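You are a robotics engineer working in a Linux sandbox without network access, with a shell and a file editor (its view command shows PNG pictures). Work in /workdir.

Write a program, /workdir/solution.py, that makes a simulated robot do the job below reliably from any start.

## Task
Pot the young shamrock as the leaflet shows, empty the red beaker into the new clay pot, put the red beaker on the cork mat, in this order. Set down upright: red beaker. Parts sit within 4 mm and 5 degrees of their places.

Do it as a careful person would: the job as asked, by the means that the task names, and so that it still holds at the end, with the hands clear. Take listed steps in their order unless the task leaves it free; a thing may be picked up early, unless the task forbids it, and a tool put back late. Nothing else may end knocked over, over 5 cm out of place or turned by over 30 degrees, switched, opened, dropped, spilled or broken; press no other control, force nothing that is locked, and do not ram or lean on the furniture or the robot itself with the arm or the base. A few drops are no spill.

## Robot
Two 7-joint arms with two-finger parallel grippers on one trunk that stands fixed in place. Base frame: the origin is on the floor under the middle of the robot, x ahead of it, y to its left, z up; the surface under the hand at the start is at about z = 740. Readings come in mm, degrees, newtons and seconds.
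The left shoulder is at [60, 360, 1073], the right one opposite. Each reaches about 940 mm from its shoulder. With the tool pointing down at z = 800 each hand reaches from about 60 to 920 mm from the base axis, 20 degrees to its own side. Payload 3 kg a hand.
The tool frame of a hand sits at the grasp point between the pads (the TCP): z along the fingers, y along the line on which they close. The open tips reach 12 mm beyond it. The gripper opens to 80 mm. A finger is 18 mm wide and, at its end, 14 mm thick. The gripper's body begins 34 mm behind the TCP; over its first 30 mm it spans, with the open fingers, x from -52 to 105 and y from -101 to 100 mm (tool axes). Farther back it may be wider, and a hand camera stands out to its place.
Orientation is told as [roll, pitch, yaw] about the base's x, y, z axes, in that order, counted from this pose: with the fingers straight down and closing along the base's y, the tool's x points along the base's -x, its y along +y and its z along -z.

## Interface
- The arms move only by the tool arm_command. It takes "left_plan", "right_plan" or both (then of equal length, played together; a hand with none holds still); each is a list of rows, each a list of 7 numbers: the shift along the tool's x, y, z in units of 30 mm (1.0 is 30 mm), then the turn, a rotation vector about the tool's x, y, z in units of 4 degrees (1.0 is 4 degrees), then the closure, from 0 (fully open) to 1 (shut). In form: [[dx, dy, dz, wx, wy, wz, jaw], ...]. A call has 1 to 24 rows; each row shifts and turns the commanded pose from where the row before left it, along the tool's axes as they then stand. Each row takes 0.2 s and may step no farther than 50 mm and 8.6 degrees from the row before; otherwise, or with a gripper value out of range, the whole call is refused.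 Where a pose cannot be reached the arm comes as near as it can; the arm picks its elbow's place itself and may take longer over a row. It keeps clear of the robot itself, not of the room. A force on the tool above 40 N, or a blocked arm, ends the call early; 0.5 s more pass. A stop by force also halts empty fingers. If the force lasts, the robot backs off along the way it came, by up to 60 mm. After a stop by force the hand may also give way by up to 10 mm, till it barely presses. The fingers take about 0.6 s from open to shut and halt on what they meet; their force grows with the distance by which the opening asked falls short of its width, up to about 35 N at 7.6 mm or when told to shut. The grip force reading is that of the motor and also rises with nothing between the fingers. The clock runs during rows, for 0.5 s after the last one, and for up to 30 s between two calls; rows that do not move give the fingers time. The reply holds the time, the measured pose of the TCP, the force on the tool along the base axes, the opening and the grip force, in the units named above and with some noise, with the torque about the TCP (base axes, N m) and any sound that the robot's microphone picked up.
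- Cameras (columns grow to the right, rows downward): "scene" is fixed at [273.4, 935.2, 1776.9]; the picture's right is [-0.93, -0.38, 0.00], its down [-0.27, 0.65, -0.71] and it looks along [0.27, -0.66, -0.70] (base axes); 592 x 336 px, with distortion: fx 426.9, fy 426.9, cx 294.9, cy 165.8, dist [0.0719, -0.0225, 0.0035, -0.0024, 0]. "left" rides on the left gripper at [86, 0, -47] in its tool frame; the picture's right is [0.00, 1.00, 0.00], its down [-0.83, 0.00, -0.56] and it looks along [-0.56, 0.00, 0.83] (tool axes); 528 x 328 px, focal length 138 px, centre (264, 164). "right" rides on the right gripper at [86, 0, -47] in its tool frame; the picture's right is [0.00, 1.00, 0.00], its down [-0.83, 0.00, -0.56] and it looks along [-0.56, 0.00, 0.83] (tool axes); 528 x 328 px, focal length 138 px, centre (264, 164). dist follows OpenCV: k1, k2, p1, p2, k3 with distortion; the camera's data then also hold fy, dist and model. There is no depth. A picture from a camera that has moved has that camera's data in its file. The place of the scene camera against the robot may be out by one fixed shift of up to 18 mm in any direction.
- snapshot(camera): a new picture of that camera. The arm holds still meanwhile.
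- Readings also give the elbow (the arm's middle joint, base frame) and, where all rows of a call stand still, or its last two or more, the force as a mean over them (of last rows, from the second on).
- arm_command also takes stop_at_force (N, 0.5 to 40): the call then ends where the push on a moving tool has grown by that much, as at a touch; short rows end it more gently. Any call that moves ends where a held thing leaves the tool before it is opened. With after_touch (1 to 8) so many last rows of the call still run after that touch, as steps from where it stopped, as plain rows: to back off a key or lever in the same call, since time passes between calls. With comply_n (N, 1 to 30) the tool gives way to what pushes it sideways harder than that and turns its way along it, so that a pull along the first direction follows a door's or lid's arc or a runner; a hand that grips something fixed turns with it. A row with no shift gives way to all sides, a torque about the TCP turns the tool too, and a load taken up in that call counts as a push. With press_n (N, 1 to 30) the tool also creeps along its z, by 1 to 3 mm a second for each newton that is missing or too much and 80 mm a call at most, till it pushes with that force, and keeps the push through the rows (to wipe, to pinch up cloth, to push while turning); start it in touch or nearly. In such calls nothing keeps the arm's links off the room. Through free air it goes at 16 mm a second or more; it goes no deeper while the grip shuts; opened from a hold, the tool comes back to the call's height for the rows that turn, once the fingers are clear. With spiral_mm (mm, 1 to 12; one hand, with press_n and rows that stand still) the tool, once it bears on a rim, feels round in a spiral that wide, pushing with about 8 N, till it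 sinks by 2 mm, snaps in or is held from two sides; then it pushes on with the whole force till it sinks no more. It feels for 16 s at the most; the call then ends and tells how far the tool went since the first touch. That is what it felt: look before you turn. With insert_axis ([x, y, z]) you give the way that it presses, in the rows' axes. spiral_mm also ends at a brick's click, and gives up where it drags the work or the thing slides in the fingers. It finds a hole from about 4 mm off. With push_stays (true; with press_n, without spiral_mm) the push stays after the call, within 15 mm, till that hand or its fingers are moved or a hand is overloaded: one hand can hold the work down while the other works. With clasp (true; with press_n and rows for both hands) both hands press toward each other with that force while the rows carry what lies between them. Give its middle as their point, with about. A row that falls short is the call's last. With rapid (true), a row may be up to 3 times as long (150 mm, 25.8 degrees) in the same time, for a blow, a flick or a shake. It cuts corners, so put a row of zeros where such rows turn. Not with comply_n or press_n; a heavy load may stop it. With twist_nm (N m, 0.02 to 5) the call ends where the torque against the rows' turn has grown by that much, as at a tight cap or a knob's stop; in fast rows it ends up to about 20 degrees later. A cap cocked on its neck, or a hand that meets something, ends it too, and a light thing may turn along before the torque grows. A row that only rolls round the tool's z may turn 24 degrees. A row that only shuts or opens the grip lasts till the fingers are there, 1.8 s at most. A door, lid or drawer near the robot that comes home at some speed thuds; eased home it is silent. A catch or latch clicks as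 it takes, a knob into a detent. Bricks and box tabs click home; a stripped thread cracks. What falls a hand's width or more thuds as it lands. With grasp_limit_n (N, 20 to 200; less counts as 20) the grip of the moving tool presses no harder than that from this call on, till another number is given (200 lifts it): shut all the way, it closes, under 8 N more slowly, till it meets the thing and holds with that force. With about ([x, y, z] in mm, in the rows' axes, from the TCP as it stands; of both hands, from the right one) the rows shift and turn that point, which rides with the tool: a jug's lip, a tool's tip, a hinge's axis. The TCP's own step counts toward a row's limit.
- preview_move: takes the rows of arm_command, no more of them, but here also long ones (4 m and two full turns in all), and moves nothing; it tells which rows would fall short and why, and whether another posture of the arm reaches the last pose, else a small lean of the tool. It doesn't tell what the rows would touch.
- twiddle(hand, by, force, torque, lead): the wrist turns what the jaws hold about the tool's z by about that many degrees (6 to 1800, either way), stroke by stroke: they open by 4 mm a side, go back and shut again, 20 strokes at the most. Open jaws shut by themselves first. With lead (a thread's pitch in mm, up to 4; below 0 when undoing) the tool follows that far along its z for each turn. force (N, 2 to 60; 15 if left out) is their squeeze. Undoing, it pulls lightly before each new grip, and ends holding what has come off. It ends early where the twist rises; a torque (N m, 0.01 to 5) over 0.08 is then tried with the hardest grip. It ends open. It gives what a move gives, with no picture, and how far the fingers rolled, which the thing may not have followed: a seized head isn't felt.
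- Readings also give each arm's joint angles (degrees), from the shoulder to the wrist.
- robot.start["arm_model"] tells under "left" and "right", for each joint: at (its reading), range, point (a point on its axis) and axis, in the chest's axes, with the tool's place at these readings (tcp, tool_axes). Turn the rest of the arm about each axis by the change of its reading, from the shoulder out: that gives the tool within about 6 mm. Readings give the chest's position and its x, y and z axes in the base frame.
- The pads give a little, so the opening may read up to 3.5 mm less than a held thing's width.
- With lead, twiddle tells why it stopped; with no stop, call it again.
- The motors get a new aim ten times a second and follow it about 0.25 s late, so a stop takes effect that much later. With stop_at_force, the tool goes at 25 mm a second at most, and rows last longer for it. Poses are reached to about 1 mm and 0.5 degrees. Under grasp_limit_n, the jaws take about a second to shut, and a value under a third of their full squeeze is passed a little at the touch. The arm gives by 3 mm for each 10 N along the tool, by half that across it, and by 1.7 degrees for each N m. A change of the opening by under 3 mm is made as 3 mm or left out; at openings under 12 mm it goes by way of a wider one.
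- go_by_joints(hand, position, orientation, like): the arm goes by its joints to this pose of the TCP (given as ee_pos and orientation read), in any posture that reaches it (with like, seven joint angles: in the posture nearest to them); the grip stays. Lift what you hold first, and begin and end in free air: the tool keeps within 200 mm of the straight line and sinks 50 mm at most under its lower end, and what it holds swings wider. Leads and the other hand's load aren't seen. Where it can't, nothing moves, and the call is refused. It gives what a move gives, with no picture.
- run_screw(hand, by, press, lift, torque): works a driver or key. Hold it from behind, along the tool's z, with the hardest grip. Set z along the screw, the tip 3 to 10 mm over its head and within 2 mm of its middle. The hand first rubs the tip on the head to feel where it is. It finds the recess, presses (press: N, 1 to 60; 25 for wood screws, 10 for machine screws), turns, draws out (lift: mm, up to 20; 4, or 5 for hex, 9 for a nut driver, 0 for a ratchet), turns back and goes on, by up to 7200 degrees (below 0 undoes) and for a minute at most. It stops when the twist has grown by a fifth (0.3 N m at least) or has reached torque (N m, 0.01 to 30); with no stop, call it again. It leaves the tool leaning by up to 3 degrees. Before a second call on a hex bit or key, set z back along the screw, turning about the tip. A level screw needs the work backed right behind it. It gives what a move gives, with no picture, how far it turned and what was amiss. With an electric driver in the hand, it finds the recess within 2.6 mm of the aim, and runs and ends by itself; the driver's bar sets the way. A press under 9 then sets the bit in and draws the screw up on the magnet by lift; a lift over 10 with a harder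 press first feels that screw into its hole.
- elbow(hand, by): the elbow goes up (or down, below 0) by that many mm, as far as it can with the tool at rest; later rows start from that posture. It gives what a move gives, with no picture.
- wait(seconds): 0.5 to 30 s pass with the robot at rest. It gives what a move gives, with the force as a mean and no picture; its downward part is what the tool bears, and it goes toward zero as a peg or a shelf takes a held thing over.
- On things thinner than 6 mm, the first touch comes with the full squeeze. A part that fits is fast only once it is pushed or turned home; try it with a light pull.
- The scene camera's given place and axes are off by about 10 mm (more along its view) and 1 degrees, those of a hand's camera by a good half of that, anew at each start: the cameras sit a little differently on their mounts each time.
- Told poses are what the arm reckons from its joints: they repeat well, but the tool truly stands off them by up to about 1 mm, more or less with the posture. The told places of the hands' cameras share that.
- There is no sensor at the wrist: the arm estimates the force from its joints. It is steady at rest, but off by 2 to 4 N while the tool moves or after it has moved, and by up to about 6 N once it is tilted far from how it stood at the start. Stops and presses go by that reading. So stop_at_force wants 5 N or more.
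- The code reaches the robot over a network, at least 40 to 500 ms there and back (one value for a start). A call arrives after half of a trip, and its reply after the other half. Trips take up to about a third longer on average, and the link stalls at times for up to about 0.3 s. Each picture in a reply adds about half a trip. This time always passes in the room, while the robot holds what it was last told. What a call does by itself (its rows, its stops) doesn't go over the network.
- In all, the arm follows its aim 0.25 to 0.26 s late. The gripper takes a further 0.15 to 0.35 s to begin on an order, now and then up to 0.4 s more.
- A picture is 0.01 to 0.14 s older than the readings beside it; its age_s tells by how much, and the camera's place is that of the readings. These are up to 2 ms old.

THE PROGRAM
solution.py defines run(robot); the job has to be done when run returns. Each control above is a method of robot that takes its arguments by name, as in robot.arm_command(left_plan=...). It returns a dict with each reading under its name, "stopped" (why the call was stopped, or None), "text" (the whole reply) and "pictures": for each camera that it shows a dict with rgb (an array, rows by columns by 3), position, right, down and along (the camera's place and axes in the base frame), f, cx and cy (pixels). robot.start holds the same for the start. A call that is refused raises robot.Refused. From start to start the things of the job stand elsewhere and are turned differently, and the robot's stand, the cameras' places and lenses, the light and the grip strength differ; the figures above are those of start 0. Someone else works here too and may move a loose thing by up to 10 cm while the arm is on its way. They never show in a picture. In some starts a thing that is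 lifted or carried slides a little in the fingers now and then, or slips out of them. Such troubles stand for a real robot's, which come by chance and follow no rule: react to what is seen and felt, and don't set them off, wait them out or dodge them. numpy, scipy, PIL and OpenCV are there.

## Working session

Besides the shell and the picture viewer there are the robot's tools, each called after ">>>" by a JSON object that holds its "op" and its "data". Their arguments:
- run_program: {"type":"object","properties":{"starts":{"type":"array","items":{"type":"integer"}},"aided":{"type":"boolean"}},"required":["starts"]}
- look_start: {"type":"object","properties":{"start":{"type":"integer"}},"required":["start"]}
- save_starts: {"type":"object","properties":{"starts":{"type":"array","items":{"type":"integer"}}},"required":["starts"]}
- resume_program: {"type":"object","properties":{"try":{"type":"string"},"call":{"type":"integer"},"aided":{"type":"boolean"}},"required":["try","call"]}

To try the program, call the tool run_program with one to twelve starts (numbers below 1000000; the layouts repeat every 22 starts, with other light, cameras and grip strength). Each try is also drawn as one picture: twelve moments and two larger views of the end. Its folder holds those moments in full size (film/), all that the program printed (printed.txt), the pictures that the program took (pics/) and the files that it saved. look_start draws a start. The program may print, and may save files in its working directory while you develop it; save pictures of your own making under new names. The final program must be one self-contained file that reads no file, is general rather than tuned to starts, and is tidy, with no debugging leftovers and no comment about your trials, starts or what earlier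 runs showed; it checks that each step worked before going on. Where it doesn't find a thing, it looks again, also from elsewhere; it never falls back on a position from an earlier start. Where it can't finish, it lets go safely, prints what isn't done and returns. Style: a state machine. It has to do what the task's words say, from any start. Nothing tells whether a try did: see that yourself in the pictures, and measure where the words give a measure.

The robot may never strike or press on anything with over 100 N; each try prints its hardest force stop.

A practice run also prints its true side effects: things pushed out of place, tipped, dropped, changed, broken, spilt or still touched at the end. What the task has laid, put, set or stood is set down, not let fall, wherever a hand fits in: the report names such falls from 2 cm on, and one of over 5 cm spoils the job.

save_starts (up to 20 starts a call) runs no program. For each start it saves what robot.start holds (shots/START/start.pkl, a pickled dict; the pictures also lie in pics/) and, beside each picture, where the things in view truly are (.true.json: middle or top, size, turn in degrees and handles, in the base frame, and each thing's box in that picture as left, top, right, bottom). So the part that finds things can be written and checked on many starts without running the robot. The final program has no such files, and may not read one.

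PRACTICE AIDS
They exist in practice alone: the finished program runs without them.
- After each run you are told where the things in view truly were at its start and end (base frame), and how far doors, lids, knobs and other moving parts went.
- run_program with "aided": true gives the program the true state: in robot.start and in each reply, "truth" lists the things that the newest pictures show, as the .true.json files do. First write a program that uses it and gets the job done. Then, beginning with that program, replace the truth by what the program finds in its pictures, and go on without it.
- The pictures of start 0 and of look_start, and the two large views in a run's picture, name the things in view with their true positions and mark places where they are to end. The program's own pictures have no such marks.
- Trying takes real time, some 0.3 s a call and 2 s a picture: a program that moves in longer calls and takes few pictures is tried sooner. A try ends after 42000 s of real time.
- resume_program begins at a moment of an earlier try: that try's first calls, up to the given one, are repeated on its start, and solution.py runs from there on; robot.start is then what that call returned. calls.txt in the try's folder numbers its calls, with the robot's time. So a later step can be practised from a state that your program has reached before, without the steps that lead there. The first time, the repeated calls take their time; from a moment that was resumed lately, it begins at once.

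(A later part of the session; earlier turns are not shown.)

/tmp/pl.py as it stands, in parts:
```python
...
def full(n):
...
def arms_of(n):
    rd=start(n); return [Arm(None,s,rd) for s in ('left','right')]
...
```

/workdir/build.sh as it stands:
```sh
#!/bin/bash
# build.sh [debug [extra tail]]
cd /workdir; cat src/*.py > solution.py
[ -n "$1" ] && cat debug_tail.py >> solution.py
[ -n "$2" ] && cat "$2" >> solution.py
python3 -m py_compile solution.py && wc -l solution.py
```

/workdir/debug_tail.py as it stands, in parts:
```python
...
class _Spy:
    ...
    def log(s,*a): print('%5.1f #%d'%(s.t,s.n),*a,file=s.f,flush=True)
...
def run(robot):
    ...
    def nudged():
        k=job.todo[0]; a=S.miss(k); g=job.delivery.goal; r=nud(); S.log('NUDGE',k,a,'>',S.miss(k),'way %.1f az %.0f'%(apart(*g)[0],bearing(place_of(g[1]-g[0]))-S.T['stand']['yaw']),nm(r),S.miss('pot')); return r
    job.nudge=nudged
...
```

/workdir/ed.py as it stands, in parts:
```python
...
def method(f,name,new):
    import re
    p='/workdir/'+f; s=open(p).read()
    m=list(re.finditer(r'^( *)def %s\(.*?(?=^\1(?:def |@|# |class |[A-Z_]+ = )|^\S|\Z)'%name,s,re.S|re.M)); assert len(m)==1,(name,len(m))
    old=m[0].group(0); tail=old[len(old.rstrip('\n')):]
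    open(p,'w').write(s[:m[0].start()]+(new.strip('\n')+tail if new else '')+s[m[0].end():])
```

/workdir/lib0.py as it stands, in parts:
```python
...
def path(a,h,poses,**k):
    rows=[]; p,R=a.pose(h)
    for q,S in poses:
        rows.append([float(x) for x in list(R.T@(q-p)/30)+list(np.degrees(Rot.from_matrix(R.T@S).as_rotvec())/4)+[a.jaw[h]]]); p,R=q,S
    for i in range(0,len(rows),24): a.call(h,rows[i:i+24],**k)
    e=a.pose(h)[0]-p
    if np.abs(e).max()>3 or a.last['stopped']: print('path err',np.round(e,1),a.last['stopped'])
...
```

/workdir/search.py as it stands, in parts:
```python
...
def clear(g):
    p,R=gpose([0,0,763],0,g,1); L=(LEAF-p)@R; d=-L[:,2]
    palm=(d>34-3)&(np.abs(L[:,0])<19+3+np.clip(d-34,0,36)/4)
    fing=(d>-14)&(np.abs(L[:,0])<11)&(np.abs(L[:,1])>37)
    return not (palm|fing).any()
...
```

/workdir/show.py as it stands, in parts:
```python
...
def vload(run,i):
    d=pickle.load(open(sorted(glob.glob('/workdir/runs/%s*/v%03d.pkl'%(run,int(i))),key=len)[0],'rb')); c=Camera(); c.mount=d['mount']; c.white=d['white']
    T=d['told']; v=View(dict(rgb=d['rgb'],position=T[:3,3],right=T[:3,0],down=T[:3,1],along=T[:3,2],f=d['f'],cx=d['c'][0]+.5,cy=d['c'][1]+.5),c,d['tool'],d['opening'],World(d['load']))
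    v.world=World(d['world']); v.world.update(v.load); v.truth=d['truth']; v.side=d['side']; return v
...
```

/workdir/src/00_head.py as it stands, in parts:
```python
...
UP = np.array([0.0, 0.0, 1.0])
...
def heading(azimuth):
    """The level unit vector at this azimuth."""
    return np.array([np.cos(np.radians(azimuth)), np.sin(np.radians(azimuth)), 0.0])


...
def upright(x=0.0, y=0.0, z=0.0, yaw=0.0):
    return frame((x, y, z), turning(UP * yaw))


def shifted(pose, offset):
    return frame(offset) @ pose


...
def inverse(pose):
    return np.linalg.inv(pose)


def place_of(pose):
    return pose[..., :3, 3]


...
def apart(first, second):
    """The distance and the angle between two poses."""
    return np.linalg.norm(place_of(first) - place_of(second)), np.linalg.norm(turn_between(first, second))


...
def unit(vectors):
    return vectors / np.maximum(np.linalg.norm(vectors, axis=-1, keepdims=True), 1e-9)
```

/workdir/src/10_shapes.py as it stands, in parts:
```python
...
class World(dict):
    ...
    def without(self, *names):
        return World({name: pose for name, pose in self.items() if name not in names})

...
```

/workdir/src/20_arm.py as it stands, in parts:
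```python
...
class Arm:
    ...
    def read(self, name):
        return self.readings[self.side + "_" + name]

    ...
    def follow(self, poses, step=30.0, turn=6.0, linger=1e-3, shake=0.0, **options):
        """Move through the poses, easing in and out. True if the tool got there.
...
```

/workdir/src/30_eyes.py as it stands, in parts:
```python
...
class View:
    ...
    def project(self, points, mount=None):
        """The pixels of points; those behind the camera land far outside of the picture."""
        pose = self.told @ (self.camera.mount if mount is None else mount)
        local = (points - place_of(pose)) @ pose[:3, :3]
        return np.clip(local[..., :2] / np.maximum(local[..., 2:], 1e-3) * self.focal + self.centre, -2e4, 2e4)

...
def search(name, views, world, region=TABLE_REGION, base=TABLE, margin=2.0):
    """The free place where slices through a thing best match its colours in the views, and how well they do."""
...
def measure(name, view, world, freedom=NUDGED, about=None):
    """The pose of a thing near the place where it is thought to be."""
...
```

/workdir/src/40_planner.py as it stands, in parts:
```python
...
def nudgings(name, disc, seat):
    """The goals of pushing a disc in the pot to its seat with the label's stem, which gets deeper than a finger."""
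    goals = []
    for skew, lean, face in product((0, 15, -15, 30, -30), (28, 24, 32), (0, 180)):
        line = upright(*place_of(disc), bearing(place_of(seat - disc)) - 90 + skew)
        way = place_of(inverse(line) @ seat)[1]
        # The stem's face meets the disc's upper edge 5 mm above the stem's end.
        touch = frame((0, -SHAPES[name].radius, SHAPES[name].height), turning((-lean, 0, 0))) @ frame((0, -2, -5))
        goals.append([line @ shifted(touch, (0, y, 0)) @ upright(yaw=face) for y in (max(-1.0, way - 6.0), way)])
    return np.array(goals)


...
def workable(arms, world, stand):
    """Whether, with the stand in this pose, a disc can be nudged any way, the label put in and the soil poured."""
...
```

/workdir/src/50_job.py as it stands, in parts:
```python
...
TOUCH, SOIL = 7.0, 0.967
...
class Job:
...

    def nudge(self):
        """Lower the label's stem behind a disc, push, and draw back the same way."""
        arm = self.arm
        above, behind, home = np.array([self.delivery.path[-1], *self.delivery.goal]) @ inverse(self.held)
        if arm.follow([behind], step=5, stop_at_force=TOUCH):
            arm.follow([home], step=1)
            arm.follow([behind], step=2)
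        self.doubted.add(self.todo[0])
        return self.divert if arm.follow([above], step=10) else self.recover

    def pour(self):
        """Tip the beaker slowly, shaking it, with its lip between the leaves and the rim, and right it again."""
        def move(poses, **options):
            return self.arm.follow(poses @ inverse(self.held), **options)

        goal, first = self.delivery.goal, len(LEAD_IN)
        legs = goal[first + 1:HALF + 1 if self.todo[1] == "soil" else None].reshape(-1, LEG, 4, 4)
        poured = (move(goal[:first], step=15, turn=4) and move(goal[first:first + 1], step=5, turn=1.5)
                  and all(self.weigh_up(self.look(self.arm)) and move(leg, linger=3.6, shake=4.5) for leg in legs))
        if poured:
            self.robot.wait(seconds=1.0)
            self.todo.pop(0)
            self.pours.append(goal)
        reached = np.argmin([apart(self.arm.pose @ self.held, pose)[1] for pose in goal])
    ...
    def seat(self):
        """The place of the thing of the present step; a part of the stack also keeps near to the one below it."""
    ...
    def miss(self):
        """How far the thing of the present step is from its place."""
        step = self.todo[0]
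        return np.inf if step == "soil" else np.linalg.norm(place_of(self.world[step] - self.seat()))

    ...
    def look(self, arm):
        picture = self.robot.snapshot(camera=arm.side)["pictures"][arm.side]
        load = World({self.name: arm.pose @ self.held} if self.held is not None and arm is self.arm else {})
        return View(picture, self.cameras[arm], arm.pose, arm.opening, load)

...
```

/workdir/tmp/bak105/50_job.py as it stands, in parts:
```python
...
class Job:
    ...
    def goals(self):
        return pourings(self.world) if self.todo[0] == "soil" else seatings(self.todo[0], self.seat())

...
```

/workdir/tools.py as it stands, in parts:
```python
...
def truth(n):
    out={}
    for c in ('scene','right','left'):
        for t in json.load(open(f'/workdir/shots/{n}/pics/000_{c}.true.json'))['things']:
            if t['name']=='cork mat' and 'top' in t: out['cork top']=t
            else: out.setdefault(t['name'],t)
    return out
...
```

```bash
cd /workdir; grep -n "def \|^class " src/30_eyes.py src/10_shapes.py src/00_head.py; sed -n '/^def measure/,/^def /p' src/30_eyes.py; cat ed.py; cat /tmp/nu2.py; grep -n "choose\|NUDGE\|SEEN" runs/121_start340/log.txt | cut -c1-170
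```

```text
src/30_eyes.py:75:class Camera:
src/30_eyes.py:78:    def __init__(self):
src/30_eyes.py:82:class View:
src/30_eyes.py:85:    def __init__(self, picture, camera, tool, opening, load=None):
src/30_eyes.py:93:    def eye(self):
src/30_eyes.py:96:    def project(self, points, mount=None):
src/30_eyes.py:102:    def likeness(self, colour, softness=1.0):
src/30_eyes.py:115:    def unhidden(self, margin, subject=None):
src/30_eyes.py:126:    def sample(image, pixels):
src/30_eyes.py:129:    def in_sight(self, points, world):
src/30_eyes.py:135:    def shown(self, points, world):
src/30_eyes.py:140:    def outline(self, name, pose, world):
src/30_eyes.py:171:    def edges(self, colour, pixels, normals, reach):
src/30_eyes.py:192:def grid_of(region, cell):
src/30_eyes.py:196:def raised(grid, z):
src/30_eyes.py:200:def learn_white(views):
src/30_eyes.py:215:def search(name, views, world, region=TABLE_REGION, base=TABLE, margin=2.0):
src/30_eyes.py:251:def fit(views, world, freedom, reaches=NEAR, cameras=(), about=None):
src/30_eyes.py:261:    def pose_at(key, values):
src/30_eyes.py:269:    def misses(group, values):
src/30_eyes.py:302:def darkness(views, world, points):
src/30_eyes.py:309:def fit_holes(views, region, base):
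src/30_eyes.py:325:def fit_foliage(view, pose):
src/30_eyes.py:346:def fit_brim(view):
src/30_eyes.py:358:def surroundings(pose, span):
src/30_eyes.py:362:def fit_leaves(view, world):
src/30_eyes.py:370:def measure(name, view, world, freedom=NUDGED, about=None):
src/10_shapes.py:3:def ring(radius, z, count=64):
src/10_shapes.py:8:def corners(box):
src/10_shapes.py:13:def lattice(box, spacing):
src/10_shapes.py:19:class Turned:
src/10_shapes.py:23:    def __init__(self, section, *hulls):
src/10_shapes.py:33:    def distance(self, points):
src/10_shapes.py:39:class Boxes:
src/10_shapes.py:42:    def __init__(self, *boxes, lean=0.0):
src/10_shapes.py:48:    def distance(self, points):
src/10_shapes.py:53:class Stand(Boxes):
src/10_shapes.py:56:    def distance(self, points):
src/10_shapes.py:93:def fingers(opening):
src/10_shapes.py:100:def gripper_points(opening):
src/10_shapes.py:104:class World(dict):
src/10_shapes.py:107:    def without(self, *names):
src/10_shapes.py:110:    def moved(self, name, pose):
src/10_shapes.py:113:    def distance(self, points, limit=60.0, table=True):
src/10_shapes.py:124:    def clearance(self, poses, points, limit=25.0, table=True):
src/10_shapes.py:129:    def settled(self, name, pose):
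src/00_head.py:25:def heading(azimuth):
src/00_head.py:30:def bearing(vector):
src/00_head.py:35:def wrapped(angle):
src/00_head.py:39:def frame(position=(0.0, 0.0, 0.0), axes=np.eye(3)):
src/00_head.py:45:def turning(vector):
src/00_head.py:50:def upright(x=0.0, y=0.0, z=0.0, yaw=0.0):
src/00_head.py:54:def shifted(pose, offset):
src/00_head.py:58:def backed(pose, distance):
src/00_head.py:63:def inverse(pose):
src/00_head.py:67:def place_of(pose):
src/00_head.py:71:def yaw_of(pose):
src/00_head.py:75:def apply(pose, points):
src/00_head.py:80:def turn_between(first, second):
src/00_head.py:85:def apart(first, second):
src/00_head.py:90:def blend(first, second, share):
src/00_head.py:95:def leaning(azimuth, lean, camera_up=False):
src/00_head.py:103:def unit(vectors):
def measure(name, view, world, freedom=NUDGED, about=None):
    """The pose of a thing near the place where it is thought to be."""
    if name == "drainage disc" and name not in view.load:
        return fit_holes([view], surroundings(world[name], 30), world[name][2, 3])
    # The camera's own height is a little uncertain, so a thing may seem to float; its size tells how far it is.
    floating, best = np.maximum(freedom, (0, 0, 3, 0, 0, 0)), None
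    for reaches in [NEAR] if freedom is NUDGED else [NEAR, FAR, WIDE]:
        if not best or best.support < 0.8:
            result = fit([view], world, {name: floating}, reaches, about=about)[name]
            best = result if not best or result.support > best.support + 0.03 else best
    return best._replace(pose=shifted(best.pose, UP * (world[name] - best.pose)[2, 3] * (not freedom[2])))


def sub(f,*pairs):
    p='/workdir/'+f; s=open(p).read()
    for a,b in zip(pairs[::2],pairs[1::2]):
        assert s.count(a)==1,(s.count(a),a[:80]); s=s.replace(a,b)
    open(p,'w').write(s)
def method(f,name,new):
    import re
    p='/workdir/'+f; s=open(p).read()
    m=list(re.finditer(r'^( *)def %s\(.*?(?=^\1(?:def |@|# |class |[A-Z_]+ = )|^\S|\Z)'%name,s,re.S|re.M)); assert len(m)==1,(name,len(m))
    old=m[0].group(0); tail=old[len(old.rstrip('\n')):]
    open(p,'w').write(s[:m[0].start()]+(new.strip('\n')+tail if new else '')+s[m[0].end():])
import re,glob,sys
sys.path.insert(0,'/workdir')
from show import *
ims=[]
for d in sorted(glob.glob('/workdir/runs/*/log.txt')):
    r=d.split('/')[-2]
    if int(r[:3])<109: continue
    L=open(d).read().split('\n')
    for i,l in enumerate(L):
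        m=re.search(r'NUDGE (\w+ disc)',l)
        if not m: continue
        k=m.group(1); j=max(n for n in range(i) if 'grasp open' in L[n]); out=''
        for x in [x for x in L[j:i] if 'weigh_up' in x][-2:]:
            v=vload(r,re.search(r'v(\d+)',x).group(1)); w=v.world.without('label'); f=measure(k,v,w); g=f if k[0]=='d' else fit([v],w,{k:NUDGED})[k]
            t=np.array(v.truth[k]['centre'][:2]); out+=' | s%.2f/%d e%s fixed %s'%(f.support,f.count,np.round(place_of(f.pose)[:2]-t,1),np.round(place_of(g.pose)[:2]-t,1))
        print(r[:3],r[9:],k[:4],np.round(v.eye-place_of(w[k])),out)
        c=v.project(place_of(w[k])[None]+UP*12)[0].astype(int); im=cv2.copyMakeBorder(v.rgb.astype(np.uint8),50,50,50,50,0); ims.append(cv2.resize(im[c[1]:c[1]+100,c[0]:c[0]+100],(170,170)))
ims+=[ims[0]*0]*(-len(ims)%7); cv2.imwrite('tmp/a.png',np.vstack([np.hstack(ims[k:k+7]) for k in range(0,len(ims),7)])[...,::-1])
3: 53.2 #26 choose == saucer: saucer right grip1 cost6  (4s cpu)
17: 95.0 #49 SEEN saucer 0.7 seen (-0.1,0.7) TRUEMISS (-0.5,1.1) z746 tilt0 yaw -161
18: 95.0 #49 choose == pot: pot left grip1 cost4  (0s cpu)
31:137.1 #72 SEEN pot 0.6 seen (0.2,-0.3) TRUEMISS (0.2,-0.2) z752 tilt0 yaw -161
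32:137.1 #72 choose == drainage disc: drainage disc left grip1 cost5 ASIDE [560. 160. 740.] (16s cpu)
43:182.2 #91 choose == drainage disc: drainage disc right grip5 cost7  (5s cpu)
56:240.1 #118 SEEN drainage disc 1.0 seen (-0.6,0.4) TRUEMISS (-0.5,1.1) z759 tilt0 yaw -161
57:240.1 #118 choose == coir disc: coir disc left grip1 cost7 ASIDE [560. 160. 740.] (10s cpu)
69:289.7 #143 choose == coir disc: coir disc right grip5 cost7  (4s cpu)
82:346.9 #170 SEEN coir disc 2.6 seen (-2.2,-1.0) TRUEMISS (-2.1,-0.5) z771 tilt0 yaw -161
83:346.9 #170 choose == coir disc: label right grip8 cost12  (0s cpu)
96:385.3 #192 NUDGE coir disc TRUEMISS (-2.1,-0.5) z771 tilt0 > TRUEMISS (2.7,1.1) z771 tilt0 way 3.6 az 22 divert TRUEMISS (0.2,-0.2) z752 tilt0
107:413.4 #207 SEEN coir disc 3.3 seen (3.1,1.5) TRUEMISS (2.7,1.1) z771 tilt0 yaw -161
108:413.4 #207 choose == coir disc: label right grip8 cost18  (1s cpu)
121:460.6 #231 NUDGE coir disc TRUEMISS (2.7,1.1) z771 tilt0 > TRUEMISS (-2.7,0.8) z771 tilt0 way 3.7 az 191 divert TRUEMISS (0.2,-0.2) z752 tilt0
132:496.1 #247 SEEN coir disc 2.7 seen (-2.7,0.3) TRUEMISS (-2.7,0.8) z771 tilt0 yaw -161
133:496.1 #247 choose == coir disc: label right grip8 cost12  (0s cpu)
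146:532.2 #269 NUDGE coir disc TRUEMISS (-2.7,0.8) z771 tilt0 > TRUEMISS (1.8,1.4) z771 tilt0 way 3.3 az 5 divert TRUEMISS (0.2,-0.2) z752 tilt0
158:560.3 #284 SEEN coir disc 2.6 seen (2.5,1.1) TRUEMISS (1.8,1.4) z771 tilt0 yaw -161
159:560.3 #284 choose == coir disc: label right grip8 cost18  (1s cpu)
169:605.8 #306 NUDGE coir disc TRUEMISS (1.8,1.4) z771 tilt0 > TRUEMISS (-3.0,-0.2) z771 tilt0 way 3.1 az 191 divert TRUEMISS (0.2,-0.2) z752 tilt0
180:641.8 #322 SEEN coir disc 2.9 seen (-2.9,-0.1) TRUEMISS (-3.0,-0.2) z771 tilt0 yaw -161
181:641.8 #322 choose == shamrock: shamrock right grip0 cost3  (0s cpu)
195:680.9 #346 SEEN shamrock 2.8 seen (2.0,1.2) TRUEMISS (0.8,1.7) z784 tilt0 yaw -161
196:680.9 #346 choose == shamrock: shamrock right grip0 cost2  (0s cpu)
210:714.9 #370 SEEN shamrock 0.6 seen (0.2,-0.3) TRUEMISS (-0.8,0.1) z784 tilt0 yaw -161
211:714.9 #370 choose == label: beaker left grip0 cost4 ASIDE [560. 120. 740.] (1s cpu)
226:769.3 #405 choose == label: label left grip0 cost8  (0s cpu)
239:809.1 #428 SEEN label 0.4 seen (0.4,0.1) TRUEMISS (-0.2,0.9) z747 tilt0 yaw -161
240:809.1 #428 choose == soil: beaker right grip0 cost5  (5s cpu)
277:990.1 #502 SEEN beaker 7.5  TRUEMISS (-4.6,-4.4) z746 tilt0 yaw -161
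278:990.1 #502 choose == beaker: beaker right grip0 cost3  (0s cpu)
297:1033.7 #535 SEEN beaker 7.9  TRUEMISS (-5.6,-4.5) z746 tilt0 yaw -161
298:1033.7 #535 choose == beaker: beaker right grip0 cost3  (0s cpu)
314:1076.6 #568 SEEN beaker 1.9  TRUEMISS (1.9,1.2) z746 tilt0 yaw -161
```

```bash
cd /workdir; cat > /tmp/e.py <<'EOF'
import sys; sys.path.insert(0,'/workdir'); from ed import *
method('src/50_job.py','nudge','''
    def nudge(self):
        """Lower the label's stem behind a disc and push it on by degrees, rising each time to see how far it went."""
        def position():
            return place_of(measure(disc, self.look(arm), self.world.without("label")).pose) @ line

        arm, disc = self.arm, self.todo[0]
        above, behind, home = np.array([self.delivery.path[-1], *self.delivery.goal]) @ inverse(self.held)
        line = unit(place_of(home - behind))
        target, lead = position() + place_of(self.seat() - self.world[disc]) @ line, -2.5
        self.doubted.add(disc)
        while lead < 4:
            if arm.follow([behind], step=5, stop_at_force=TOUCH):
                arm.follow([shifted(home, lead * line)], step=1)
                arm.follow([behind], step=2)
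            if not arm.follow([above], step=10):
                return self.recover
            lack = target - position()
            if lack < 0.7:
                break
            lead += lack
        return self.divert
''')
sub('src/40_planner.py','max(-1.0, way - 6.0)','max(-3.5, way - 8.0)')
sub('debug_tail.py',"k=job.todo[0]; a=S.miss(k); g=job.delivery.goal; r=nud(); S.log('NUDGE',k,a,'>',S.miss(k),'way %.1f az %.0f'%(apart(*g)[0],",
"k=job.todo[0]; a=S.miss(k); g=job.delivery.goal; w=job.miss(); v=S.views; r=nud(); S.log('NUDGE',k,a,'>',S.miss(k),'x%d way %.1f az %.0f'%(S.views-v-1,w+1,")
EOF
python3 /tmp/e.py; ./build.sh; cat /tmp/pl1.py; cat /tmp/pl.py; sed -n 82,84p runs/121_start340/log.txt | cut -c1-100; sed -n 78,81p runs/121_start340/log.txt | cut -c1-100
```

```text
1753 solution.py
exec(open('/tmp/pl.py').read())
for n in map(int,sys.argv[1:]):
    W=full(n); arms=arms_of(n); G=ground_of(W); s='%d '%n; t0=time.time()
    if not workable(arms,W,W['stand']):
        T=plan_stand(arms,W,G)
        if T: g=T.goals[0,0]; s+='STAND %s %.0fmm %.0fdeg '%(T.arm.side[0],*apart(g,W['stand'])); W['stand']=g
        else: s+='STAND NONE '
        s+='(%.0fs) '%(time.time()-t0)
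    todo=list(SEATS)+['soil','beaker']
    for i,name in enumerate(todo):
        t0=time.time(); thing='beaker' if name=='soil' else name
        goal=W['stand']@SEATS[name] if name in SEATS else shifted(W['mat'],UP*5.6)
        goals=pourings(W) if name=='soil' else seatings(name,goal)
        s+=name[:4]+':'
        for _ in range(6):
            T=plan_step(arms,thing,goals,W,G,[k for k in todo[i:][::-1] if k not in('soil','label')])
            if not T: s+='NONE'; break
            gi=[k for k,g in enumerate(HANDLING[T.name].grips) if np.allclose(g.tool,T.grip)]
            s+='%s%d=%.0f'%(T.arm.side[0],gi[0],T.cost)
            if T.goals is goals:
                if name=='soil':
                    c,q,_=assess_goals(T.arm,'beaker',goals,T.grip,W); c+=posture_change(q,T.joints)
                    k=next(k for k in np.argsort(c) if deliver(T.arm,T.joints,'beaker',T.start,goals[k],T.grip,W)); s+=str(POURS[k]).replace(' ','')
                break
            W[T.name]=T.goals[0,0]; s+='[%s>%d,%d]'%(T.name[:2],*place_of(W[T.name])[:2])
        s+=' '+('(%.0fs) '%(time.time()-t0) if time.time()-t0>8 else '')
        if name!='soil': W[name]=goal
    print(s,flush=True)
import glob,sys,time,os; sys.path.insert(0,'/workdir')
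for m in sorted(glob.glob('/workdir/src/*.py')): exec(open(m).read())
from tools import *
tilt_of=lambda p:np.degrees(np.arccos(np.clip(p[2,2],-1,1)))
KEY={'drain':'drainage disc','coir':'coir disc','plant':'shamrock'}
def layout(n):
    W=World()
    for k,t in truth(n).items():
        if k in NAMES:
            k=KEY.get(NAMES[k],NAMES[k]); P=upright(t['centre'][0],t['centre'][1],t['foot_top_z'][0],t['yaw'])
            W[k]=P@frame((0,-96.5,0)) if k=='leaflet' else P
    W['block']=shifted(W['label'],-7*UP)
    return W
import pickle
for f in surveys():
    n=int(f.split('start')[1].split('/')[0])%22
EXTRA={}
if os.path.exists('/workdir/tmp/extra.pkl'): EXTRA=pickle.load(open('/workdir/tmp/extra.pkl','rb'))
else:
    for f in surveys():
        n=int(f.split('start')[1].split('/')[0])%22; T=true_of(pickle.load(open(f,'rb')))
        EXTRA[n]={k:T[k] for k in ('mat','leaflet') if k in T}
    pickle.dump(EXTRA,open('/workdir/tmp/extra.pkl','wb'))
def full(n):
    W=layout(n)
    for k,t in EXTRA.get(n,{}).items():
        P=upright(t['centre'][0],t['centre'][1],740,t['yaw']); W[k]=P@frame((0,-96.5,0)) if k=='leaflet' else P
    W.setdefault('leaflet',upright(max(925,max(p[0,3]+SHAPES[k].radius*.8 for k,p in W.items() if abs(p[1,3])<250)+20),0,740,-90))
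    if 'mat' not in W:
        for y in range(-380,-600,-10):
            if W.distance(np.array([[620,y,750.]]),200,table=False)[0]>90: break
        W['mat']=upright(620,y,740,0)
    return W
def arms_of(n):
    rd=start(n); return [Arm(None,s,rd) for s in ('left','right')]
def ground_of(W): return cv2.convexHull(np.vstack([apply(p,SHAPES[k].skin) for k,p in W.items()])[:,:2].astype(np.float32))
346.9 #170 SEEN coir disc 2.6 seen (-2.2,-1.0) TRUEMISS (-2.1,-0.5) z771 tilt0 yaw -161
346.9 #170 choose == coir disc: label right grip8 cost12  (0s cpu)
358.9 #175 confirm v51 label True s1.00/81 e(0.2,0.9,-0.3 y-0) 
336.2 #165 REL coir g5 o53.5 t9 0.8 -0.1 -1.0 > -0.4 0.5 -20.0
336.2 #165 set_down -> check goal z791 TRUEMISS (-2.1,-0.5) z771 tilt0 
346.9 #170 confirm v50 stand True s0.97/115 e(0.6,-0.6,0.1 y-0) 
346.9 #170 examine v50 coir disc True s0.95/92 e(0.5,-0.1,0.0) 
```

```bash
cd /workdir; cat > /tmp/wk.py <<'EOF'
exec(open('/tmp/pl.py').read())
for n in range(22):
    W=full(n); arms=arms_of(n); print(n,int(bool(workable(arms,W,W['stand']))),end=' | ',flush=True)
EOF
python3 /tmp/wk.py; echo; sed -i 's/max(-3.5, way - 8.0)/max(-1.0, way - 6.0)/' src/40_planner.py; python3 /tmp/wk.py; sed -i 's/max(-1.0, way - 6.0)/max(-3.5, way - 8.0)/' src/40_planner.py; python3 mkresume.py 121_start340 51 'coir disc' > /tmp/t.py; cat >> /tmp/t.py <<'EOF'
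def HOOK(job,S):
    ch=job.choose; n=[0]
    def choose():
        if job.todo[0]!='coir disc':
            n[0]+=1
            if n[0]>3: job.todo=[]; return None
            job.todo.insert(0,'coir disc'); job.tries.clear()
            global SHOVE
            SHOVE=[np.array([3.,-1.5,0]),np.array([-1.,1.5,0]),np.array([0.8,-2,0])][n[0]-1]
        return ch()
    choose.__name__='choose'; job.choose=choose
AFTER=False
EOF
./build.sh debug /tmp/t.py
```

```text
0 0 | 1 0 | 2 0 | 3 1 | 4 1 | 5 0 | 6 0 | 7 0 | 8 1 | 9 0 | 10 1 | 11 0 | 12 0 | 13 1 | 14 1 | 15 0 | 16 1 | 17 0 | 18 1 | 19 1 | 20 0 | 21 1 | 
0 0 | 1 0 | 2 1 | 3 1 | 4 1 | 5 0 | 6 0 | 7 0 | 8 1 | 9 1 | 10 1 | 11 0 | 12 0 | 13 1 | 14 1 | 15 0 | 16 1 | 17 1 | 18 1 | 19 1 | 20 0 | 21 1 | 1898 solution.py
```

```bash
cd /workdir; cat > /tmp/e.py <<'EOF'
import sys; sys.path.insert(0,'/workdir'); from ed import *
sub('src/40_planner.py','''    goals = []
    for skew, lean, face in product(''','''    goals, gap = [], 1.0 if name == "drainage disc" else 3.5
    for skew, lean, face in product(''','''        goals.append([line @ shifted(touch, (0, y, 0)) @ upright(yaw=face) for y in (max(-3.5, way - 8.0), way)])
''','''        goals.append([line @ shifted(touch, (0, y, 0)) @ upright(yaw=face) for y in (max(0.0, way - 5) - gap, way)])
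''')
EOF
python3 /tmp/e.py; ./build.sh debug /tmp/t.py
```

```text
1898 solution.py
```

>>> {"op": "resume_program", "data": {"try": "121_start340", "call": 170, "aided": true}}

```text
start 340: the program ran to its end; ended at 1478 s after 608 calls; force stops 0; side effects: none; picture: runs/122_start340/film.png
truly, at the start (base frame, mm): wooden pot stand middle [811.0, -80.0, 750.0], turned -161.0 degrees; yellow name label middle [648.0, -86.0, 769.0], turned -95.0 degrees; glazed saucer middle [614.0, 257.0, 753.0], turned -95.0 degrees; new clay pot middle [815.0, 277.0, 783.0], turned 168.0 degrees; drainage disc middle [599.0, 392.0, 746.0], turned 75.0 degrees; coir disc middle [842.0, 442.0, 747.0], turned 24.0 degrees; young shamrock middle [781.0, -320.0, 763.0], turned 138.0 degrees; red beaker middle [557.0, -79.0, 810.0], turned -76.0 degrees; cork mat top [616.0, -222.0, 745.0], turned -95.0 degrees; first young leaf tuft middle [755.0, -307.0, 830.0], turned to 0.0 degrees (shut -45.0, open 60.0); fifth young leaf tuft middle [785.0, -293.0, 834.0], turned to 0.0 degrees (shut -45.0, open 60.0); second young leaf tuft middle [763.0, -341.0, 834.0], turned to 0.0 degrees (shut -45.0, open 60.0); third young leaf tuft middle [795.0, -342.0, 838.0], turned to 0.0 degrees (shut -45.0, open 60.0); fourth young leaf tuft middle [807.0, -315.0, 836.0], turned to 0.0 degrees (shut -45.0, open 60.0)
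truly, at the end (base frame, mm): wooden pot stand middle [811.0, -80.0, 750.0], turned -161.0 degrees; yellow name label middle [646.0, -74.0, 769.0], turned -95.0 degrees; glazed saucer middle [817.0, -96.0, 760.0], turned -153.0 degrees; new clay pot middle [816.0, -95.0, 795.0], turned 142.0 degrees; coir disc middle [817.0, -94.0, 777.0], turned 91.0 degrees; young shamrock middle [781.0, -320.0, 763.0], turned 138.0 degrees; red beaker middle [561.0, 121.0, 810.0], turned -76.0 degrees; cork mat top [616.0, -222.0, 745.0], turned -95.0 degrees
truly, parts that move: first young leaf tuft turns from -45 (shut) to 60 (open) degrees: 0 at the start, 0 to 0 on the way, 0 at the end; fifth young leaf tuft turns from -45 (shut) to 60 (open) degrees: 0 at the start, 0 to 0 on the way, 0 at the end; second young leaf tuft turns from -45 (shut) to 60 (open) degrees: 0 at the start, 0 to 0 on the way, 0 at the end; third young leaf tuft turns from -45 (shut) to 60 (open) degrees: 0 at the start, 0 to 0 on the way, 0 at the end; fourth young leaf tuft turns from -45 (shut) to 60 (open) degrees: 0 at the start, 0 to 0 on the way, 0 at the end
```

```bash
cd /workdir; grep "choose\|NUDGE\|SEEN\|MOVED label\|DABS\|STOP" runs/122_start340/log.txt | sed -E 's/TRUEMISS //g; s/ tilt0//g' | cut -c1-150
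```

```text
347.1 #0 choose == coir disc: label right grip8 cost13  (0s cpu)
417.4 #41 NUDGE coir disc (-2.1,-0.5) z771 > (1.5,3.6) z771 x4 way 3.6 az 48 divert (0.2,-0.2) z752
428.6 #46 DABS 1 [-0.9  0.7] tilt 1
447.4 #56 SEEN coir disc 3.7 seen (1.6,3.4) (1.5,3.6) z771 yaw -161
447.4 #56 choose == coir disc: label right grip8 cost12  (0s cpu)
511.1 #90 NUDGE coir disc (1.5,3.6) z771 > (-0.8,-3.0) z771 x3 way 4.5 az 256 divert (0.2,-0.2) z752
522.6 #95 DABS 1 [-0.3  0.2] tilt 1
542.1 #105 SEEN coir disc 3.4 seen (-0.1,-3.6) (-0.8,-3.0) z771 yaw -161
542.1 #105 choose == coir disc: label right grip8 cost15  (0s cpu)
608.7 #140 NUDGE coir disc (-0.8,-3.0) z771 > (-0.8,3.3) z771 x3 way 4.3 az 93 divert (0.2,-0.2) z752
622.3 #146 DABS 1 [-0.3 -0.2] tilt 1
640.6 #156 SEEN coir disc 2.6 seen (-0.6,2.5) (-0.8,3.3) z771 yaw -161
640.6 #156 choose == coir disc: beaker left grip0 cost4 ASIDE [560. 120. 740.] (1s cpu)
697.5 #191 SEEN coir disc 2.6 seen (-0.6,2.5) (-0.8,3.3) z771 yaw -161
697.5 #191 choose == coir disc: label right grip7 cost10  (1s cpu)
767.5 #229 NUDGE coir disc (-0.8,3.3) z771 > (2.0,-4.0) z771 x4 way 3.6 az 292 divert (0.2,-0.2) z752
777.5 #234 DABS 1 [0.3 0.3] tilt 1
779.4 #235    STOP arm_command stopped in row 4 (right hand): the force on the tool changed by as much as was asked; the 
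788.9 #241 SEEN coir disc 5.6 seen (2.6,-5.0) (2.0,-4.0) z771 yaw -161
788.9 #241 choose == coir disc: label right grip8 cost10  (0s cpu)
873.4 #281 NUDGE coir disc (2.0,-4.0) z771 > (-2.0,2.7) z771 x4 way 6.5 az 120 divert (0.2,-0.2) z752
888.0 #287 DABS 1 [ 0.1 -0.1] tilt 0
906.3 #297 SEEN coir disc 3.8 seen (-1.9,3.2) (-2.0,2.7) z771 yaw -161
906.3 #297 choose == coir disc: label right grip7 cost9  (1s cpu)
956.7 #326 NUDGE coir disc (-2.0,2.7) z771 > (3.6,-5.6) z771 x2 way 6.5 az 305 divert (0.2,-0.2) z752
966.5 #331 DABS 1 [-0.1  0.6] tilt 1
977.1 #338 SEEN coir disc 4.7 seen (4.1,-5.2) (3.6,-5.6) z771 yaw -161
977.1 #338 choose == coir disc: label right grip8 cost10  (0s cpu)
1022.3 #363 NUDGE coir disc (3.6,-5.6) z771 > (-0.8,0.1) z771 x1 way 5.6 az 130 divert (0.2,-0.2) z752
1037.6 #369 DABS 1 [0. 0.] tilt 1
1055.6 #379 SEEN coir disc 1.9 seen (-0.2,-0.1) (-0.8,0.1) z771 yaw -161
1055.6 #379 choose == coir disc: label right grip8 cost10  (0s cpu)
1111.0 #411 NUDGE coir disc (-0.8,0.1) z771 > (-2.0,2.7) z771 x2 way 2.6 az 115 divert (0.2,-0.2) z752
1125.4 #417 DABS 1 [0.  0.8] tilt 1
1144.1 #427 SEEN coir disc 2.3 seen (-2.0,3.1) (-2.0,2.7) z771 yaw -161
1144.1 #427 choose == coir disc: label right grip7 cost9  (1s cpu)
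1182.1 #451 NUDGE coir disc (-2.0,2.7) z771 > (-0.5,1.1) z771 x1 way 3.2 az 310 divert (0.2,-0.2) z752
1191.6 #456 DABS 1 [0.1 0.2] tilt 1
1202.3 #463 SEEN coir disc 1.0 seen (0.2,0.8) (-0.5,1.1) z771 yaw -161
1202.3 #463 choose == coir disc: label right grip8 cost11  (0s cpu)
1264.5 #497 NUDGE coir disc (-0.5,1.1) z771 > (-1.1,-4.0) z771 x3 way 3.1 az 259 divert (0.2,-0.2) z752
1275.8 #502 DABS 1 [-0.  -0.7] tilt 0
1294.4 #512 SEEN coir disc 3.1 seen (-0.5,-4.5) (-1.1,-4.0) z771 yaw -161
1294.4 #512 choose == coir disc: label right grip7 cost12  (0s cpu)
1371.3 #552 NUDGE coir disc (-1.1,-4.0) z771 > (-1.1,2.4) z771 x4 way 3.9 az 94 divert (0.2,-0.2) z752
1384.6 #558 DABS 1 [-0.  -0.1] tilt 1
1395.8 #565 SEEN coir disc 3.3 seen (-1.3,1.9) (-1.1,2.4) z771 yaw -161
1395.8 #565 choose == coir disc: label right grip4 cost10  (1s cpu)
1446.4 #593 NUDGE coir disc (-1.1,2.4) z771 > (-1.1,-0.8) z771 x2 way 4.5 az 288 divert (0.2,-0.2) z752
1460.6 #599 DABS 1 [-0.4  0.2] tilt 1
1462.7 #600    STOP arm_command stopped in row 4 (right hand): the force on the tool changed by as much as was asked; the 
1472.6 #606 SEEN coir disc 0.2 seen (-0.4,-1.1) (-1.1,-0.8) z771 yaw -161
```

```bash
cd /workdir; cat > /tmp/nu3.py <<'EOF'
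import re,glob,sys
sys.path.insert(0,'/workdir')
from show import *
r=sys.argv[1]; L=open('/workdir/runs/%s/log.txt'%r).read().split('\n'); ims=[]
for i,l in enumerate(L):
    m=re.search(r'NUDGE (\w+ disc).* x(\d+) way (\S+) az (\S+)',l)
    if not m: continue
    k=m.group(1); n=int(m.group(2)); last=max(int(x) for y in L[:i] for x in re.findall(r' v(\d+) ',y)); out=''
    for q in range(last+1,last+n+2):
        v=vload(r,str(q)); w=v.world.without('label'); f=measure(k,v,w); u=heading(float(m.group(4))+v.truth['stand']['yaw'])[:2]
        t=np.array(v.truth[k]['centre'][:2]); p=place_of(w[k])[:2]; out+=' | s%.2f/%d t%.1f m%.1f'%(f.support,f.count,(t-p)@u,(place_of(f.pose)[:2]-p)@u)
        if q in(last+1,last+n+1):
            c=v.project(place_of(w[k])[None]+UP*12)[0].astype(int); im=cv2.copyMakeBorder(v.rgb.astype(np.uint8),50,50,50,50,0); ims.append(cv2.resize(im[c[1]+15:c[1]+85,c[0]+15:c[0]+85],(170,170),interpolation=cv2.INTER_CUBIC))
    print(last+1,'want %.1f'%(float(m.group(3))-1),out)
ims+=[ims[0]*0]*(-len(ims)%8); cv2.imwrite('tmp/a.png',np.vstack([np.hstack(ims[k:k+8]) for k in range(0,len(ims),8)])[...,::-1])
EOF
python3 /tmp/nu3.py 122_start340; sed -n 248,300p src/30_eyes.py; sed -n 140,190p src/30_eyes.py; grep -n "^NEAR\|^FAR\|NUDGED =\|NUDGED,.*=\|^SURE\|SURE," src/30_eyes.py
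```

```text
8 want 2.6  | s0.89/99 t-0.3 m-0.9 | s0.77/99 t1.6 m0.4 | s0.66/99 t2.9 m0.6 | s0.56/100 t3.8 m0.2 | s0.54/100 t5.1 m1.4
22 want 3.5  | s0.90/87 t-1.0 m-0.4 | s0.84/88 t1.9 m1.2 | s0.84/88 t3.9 m1.3 | s0.79/89 t5.9 m4.0
35 want 3.3  | s0.76/87 t-0.7 m-1.2 | s0.93/87 t3.4 m0.7 | s0.86/87 t3.4 m0.7 | s0.73/88 t5.6 m2.4
59 want 2.6  | s0.82/96 t-1.4 m-0.4 | s0.55/96 t2.2 m-0.1 | s0.58/96 t3.6 m0.8 | s0.59/97 t5.0 m1.2 | s0.69/98 t6.4 m3.1
73 want 5.5  | s0.82/84 t-0.3 m-0.9 | s0.89/85 t5.3 m2.7 | s0.91/85 t6.7 m3.7 | s0.94/85 t6.7 m3.7 | s0.80/85 t7.5 m4.8
87 want 5.5  | s0.84/100 t0.4 m-0.3 | s0.55/101 t4.8 m0.7 | s0.41/103 t10.4 m4.9
99 want 4.6  | s0.86/83 t-1.6 m-1.3 | s0.98/84 t5.6 m2.7
111 want 1.6  | s0.74/87 t-0.9 m-1.1 | s0.75/87 t0.5 m-0.6 | s0.91/87 t1.9 m0.4
123 want 2.2  | s0.81/101 t-0.3 m-0.6 | s0.74/100 t2.0 m1.3
134 want 2.1  | s0.78/87 t-1.1 m-0.7 | s0.89/88 t1.0 m0.7 | s0.83/87 t1.0 m-0.0 | s0.78/88 t4.0 m1.7
147 want 2.9  | s0.95/91 t-1.0 m-1.0 | s0.77/91 t2.2 m0.7 | s0.84/91 t3.5 m1.1 | s0.88/91 t3.5 m0.7 | s0.85/92 t5.3 m2.0
160 want 3.5  | s0.00/23 t1.0 m0.4 | s0.33/24 t1.8 m0.6 | s0.36/28 t4.0 m-0.1
    return upright(*grid[row, column], base, yaws[turn]), float(scores.max())


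def fit(views, world, freedom, reaches=NEAR, cameras=(), about=None):
    """Fit the outlines of some things, and the mounts of some cameras, to the edges in the views.

    The freedom of each thing is told along and about its own axes, or those of the frame given as about.
    """
    starts = {**{name: world[name] for name in freedom}, **{camera: camera.mount for camera in cameras}}
    spreads = {**freedom, **dict.fromkeys(cameras, MOUNTED)}
    unknowns = [(key, axis) for key in starts for axis in np.flatnonzero(spreads[key])]
    values = np.zeros(len(unknowns))

    def pose_at(key, values):
        change = np.zeros(6)
        for (owner, axis), value in zip(unknowns, values):
            if owner == key:
                change[axis] = value * spreads[key][axis]
        pivot = starts[key] if about is None else about
        return pivot @ frame(change[:3], turning(change[3:])) @ inverse(pivot) @ starts[key]

    def misses(group, values):
        view, name, points, targets, normals = group
        mount = pose_at(view.camera, values) if view.camera in cameras else None
        return np.sum((view.project(apply(pose_at(name, values), points), mount) - targets) * normals, axis=1)

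    for reach in reaches:
        groups, counts = [], dict.fromkeys(freedom, 0)
        for view, name in product(views, freedom):
            points, pixels, normals = view.outline(name, pose_at(name, values), world)
            # From very near, a millimetre is more than a pixel and counts as the unit of error.
            zoom = np.maximum(1.0, view.focal / np.linalg.norm(apply(pose_at(name, values), points) - view.eye, axis=1))
            offsets, found = view.edges(name, pixels, normals, reach * (np.median(zoom) if len(zoom) else 1.0))
            counts[name] += len(points)
            targets = pixels + offsets[:, None] * normals
            groups.append((view, name, points[found], targets[found], (normals / zoom[:, None])[found]))
        errors = np.concatenate([misses(group, values) for group in groups])
        slopes = np.column_stack([np.concatenate([
            (misses(group, values + 0.01 * nudge) - misses(group, values)) / 0.01
            if key in (group[1], group[0].camera) else np.zeros(len(group[2])) for group in groups])
            for (key, _), nudge in zip(unknowns, np.eye(len(unknowns)))])
        step = np.zeros(len(unknowns))
        for scale in reach * np.array([1.0, 0.5, 0.3, 0.2, 0.2]):
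            weighted = slopes.T / (1 + ((errors + slopes @ step) / scale) ** 2)
            step = -np.linalg.solve(weighted @ slopes + PRIOR * np.eye(len(step)), weighted @ errors + PRIOR * values)
        values += step
        for camera in cameras:
            camera.mount = pose_at(camera, values)
    close = dict.fromkeys(freedom, 0)
    for group in groups:
        close[group[1]] += int(np.sum(np.abs(misses(group, values)) < 0.9))
    return {name: Fit(pose_at(name, values), close[name] / max(counts[name], 1), counts[name]) for name in freedom}

    def outline(self, name, pose, world):
        """Points of a thing on its outline, as far as nothing hides them, with their pixels and outward normals."""
        unhidden = cv2.erode(self.unhidden(1.5, name), np.ones((3, 3)), borderValue=0)
        parts, polygons = [(np.zeros((0, 3)), np.zeros((0, 2)))], []
        for hull in SHAPES[name].hulls:
            hull = hull[apply(inverse(self.told) @ pose, hull)[:, 2] > NEAREST / 3]
            if len(hull) < 4:
                continue
            pixels = self.project(apply(pose, hull)).astype(np.float32)
            loop = cv2.convexHull(pixels, returnPoints=False)[:, 0]
            loop = np.append(loop, loop[0])
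            shares = np.linspace(0, 1, 32, endpoint=False)[:, None, None]
            points = (hull[loop[:-1]] * (1 - shares) + hull[loop[1:]] * shares).swapaxes(0, 1).reshape(-1, 3)
            steps = np.repeat(np.diff(pixels[loop], axis=0), len(shares), axis=0)
            track = self.project(apply(pose, points)).clip(0, unhidden.shape[::-1])
            walked = np.concatenate([[0.0], np.cumsum(np.linalg.norm(np.diff(track, axis=0), axis=1) + 1e-6)])
            marks = np.arange(0.5, walked[-1], max(1.5, walked[-1] / 250))
            points = np.column_stack([np.interp(marks, walked, axis) for axis in points.T])
            parts.append((points, unit(steps[np.searchsorted(walked, marks) - 1][:, ::-1] * (1, -1))))
            polygons.append(pixels[loop])
        points, normals = (np.vstack(column) for column in zip(*parts))
        placed = apply(pose, points)
        pixels = self.project(placed)
        free = np.minimum(*(self.sample(unhidden, pixels + side * normals) for side in (3, -3))) > 0.99
        free &= apply(inverse(self.told), placed)[:, 2] > NEAREST
        free &= (points[:, 2] < LOWEST_LEAF) | (name != "shamrock")
        for polygon in polygons if len(polygons) > 1 else []:
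            free &= np.array([cv2.pointPolygonTest(polygon, tuple(p), False) < 0 for p in pixels + normals], bool)
        free[free] = self.in_sight(placed[free], world.without(name))
        return points[free], pixels[free], normals[free]

    def edges(self, colour, pixels, normals, reach):
        """How far along each normal the colour ends, and where such an edge was found."""
        steps = np.arange(-reach - 3, reach + 3.01, 0.25)
        line = pixels[:, None] + steps[:, None] * normals[:, None]
        rgb = np.stack([self.sample(self.rgb[..., c], line) for c in range(3)], axis=-1)
        rgb = 3 * rgb - 2 * self.camera.white * np.mean(rgb / self.camera.white, axis=-1, keepdims=True)
        tones = TONES.get(colour, {colour: 1, "leaflet": -0.5})
        inner = np.minimum(1.0, sum(share * self.likeness(tone, 6) for tone, share in tones.items()))
        like = np.cumsum(self.sample(inner, line), axis=1)
        contrast = np.linalg.norm(rgb[:, 15:-9] - rgb[:, 9:-15], axis=-1)
        ending = (like[:, 9:-15] - like[:, :-24] - like[:, 24:] + like[:, 15:-9]) / 9
        peak = np.zeros(contrast.shape, bool)
        peak[:, 1:-1] = (contrast[:, 1:-1] >= contrast[:, :-2]) & (contrast[:, 1:-1] >= contrast[:, 2:])
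        score = peak * (contrast > 4) * (ending > 0.05) * ending * contrast
        score *= 1 - 0.4 * (steps[12:-12] / reach) ** 2
        best = score.argmax(axis=1).clip(1, score.shape[1] - 2)
        before, top, after = (np.take_along_axis(contrast, best[:, None] + k, axis=1)[:, 0] for k in (-1, 0, 1))
        fraction = np.clip(0.5 * (before - after) / np.minimum(before - 2 * top + after, -1e-6), -1, 1)
        return steps[best + 12] + 0.25 * fraction, score.max(axis=1, initial=0.0) > 0

48:NUDGED = (3.0, 3.0, 0.0, 0.0, 0.0, 1.0)
52:NEAR = (6, 4, 2, 1.5)
53:FAR = (14, 9, *NEAR)
69:SURE, GONE, FEW = 0.55, 0.3, 40
72:NEAREST, PRIOR = 30.0, 10.0
370:def measure(name, view, world, freedom=NUDGED, about=None):
```

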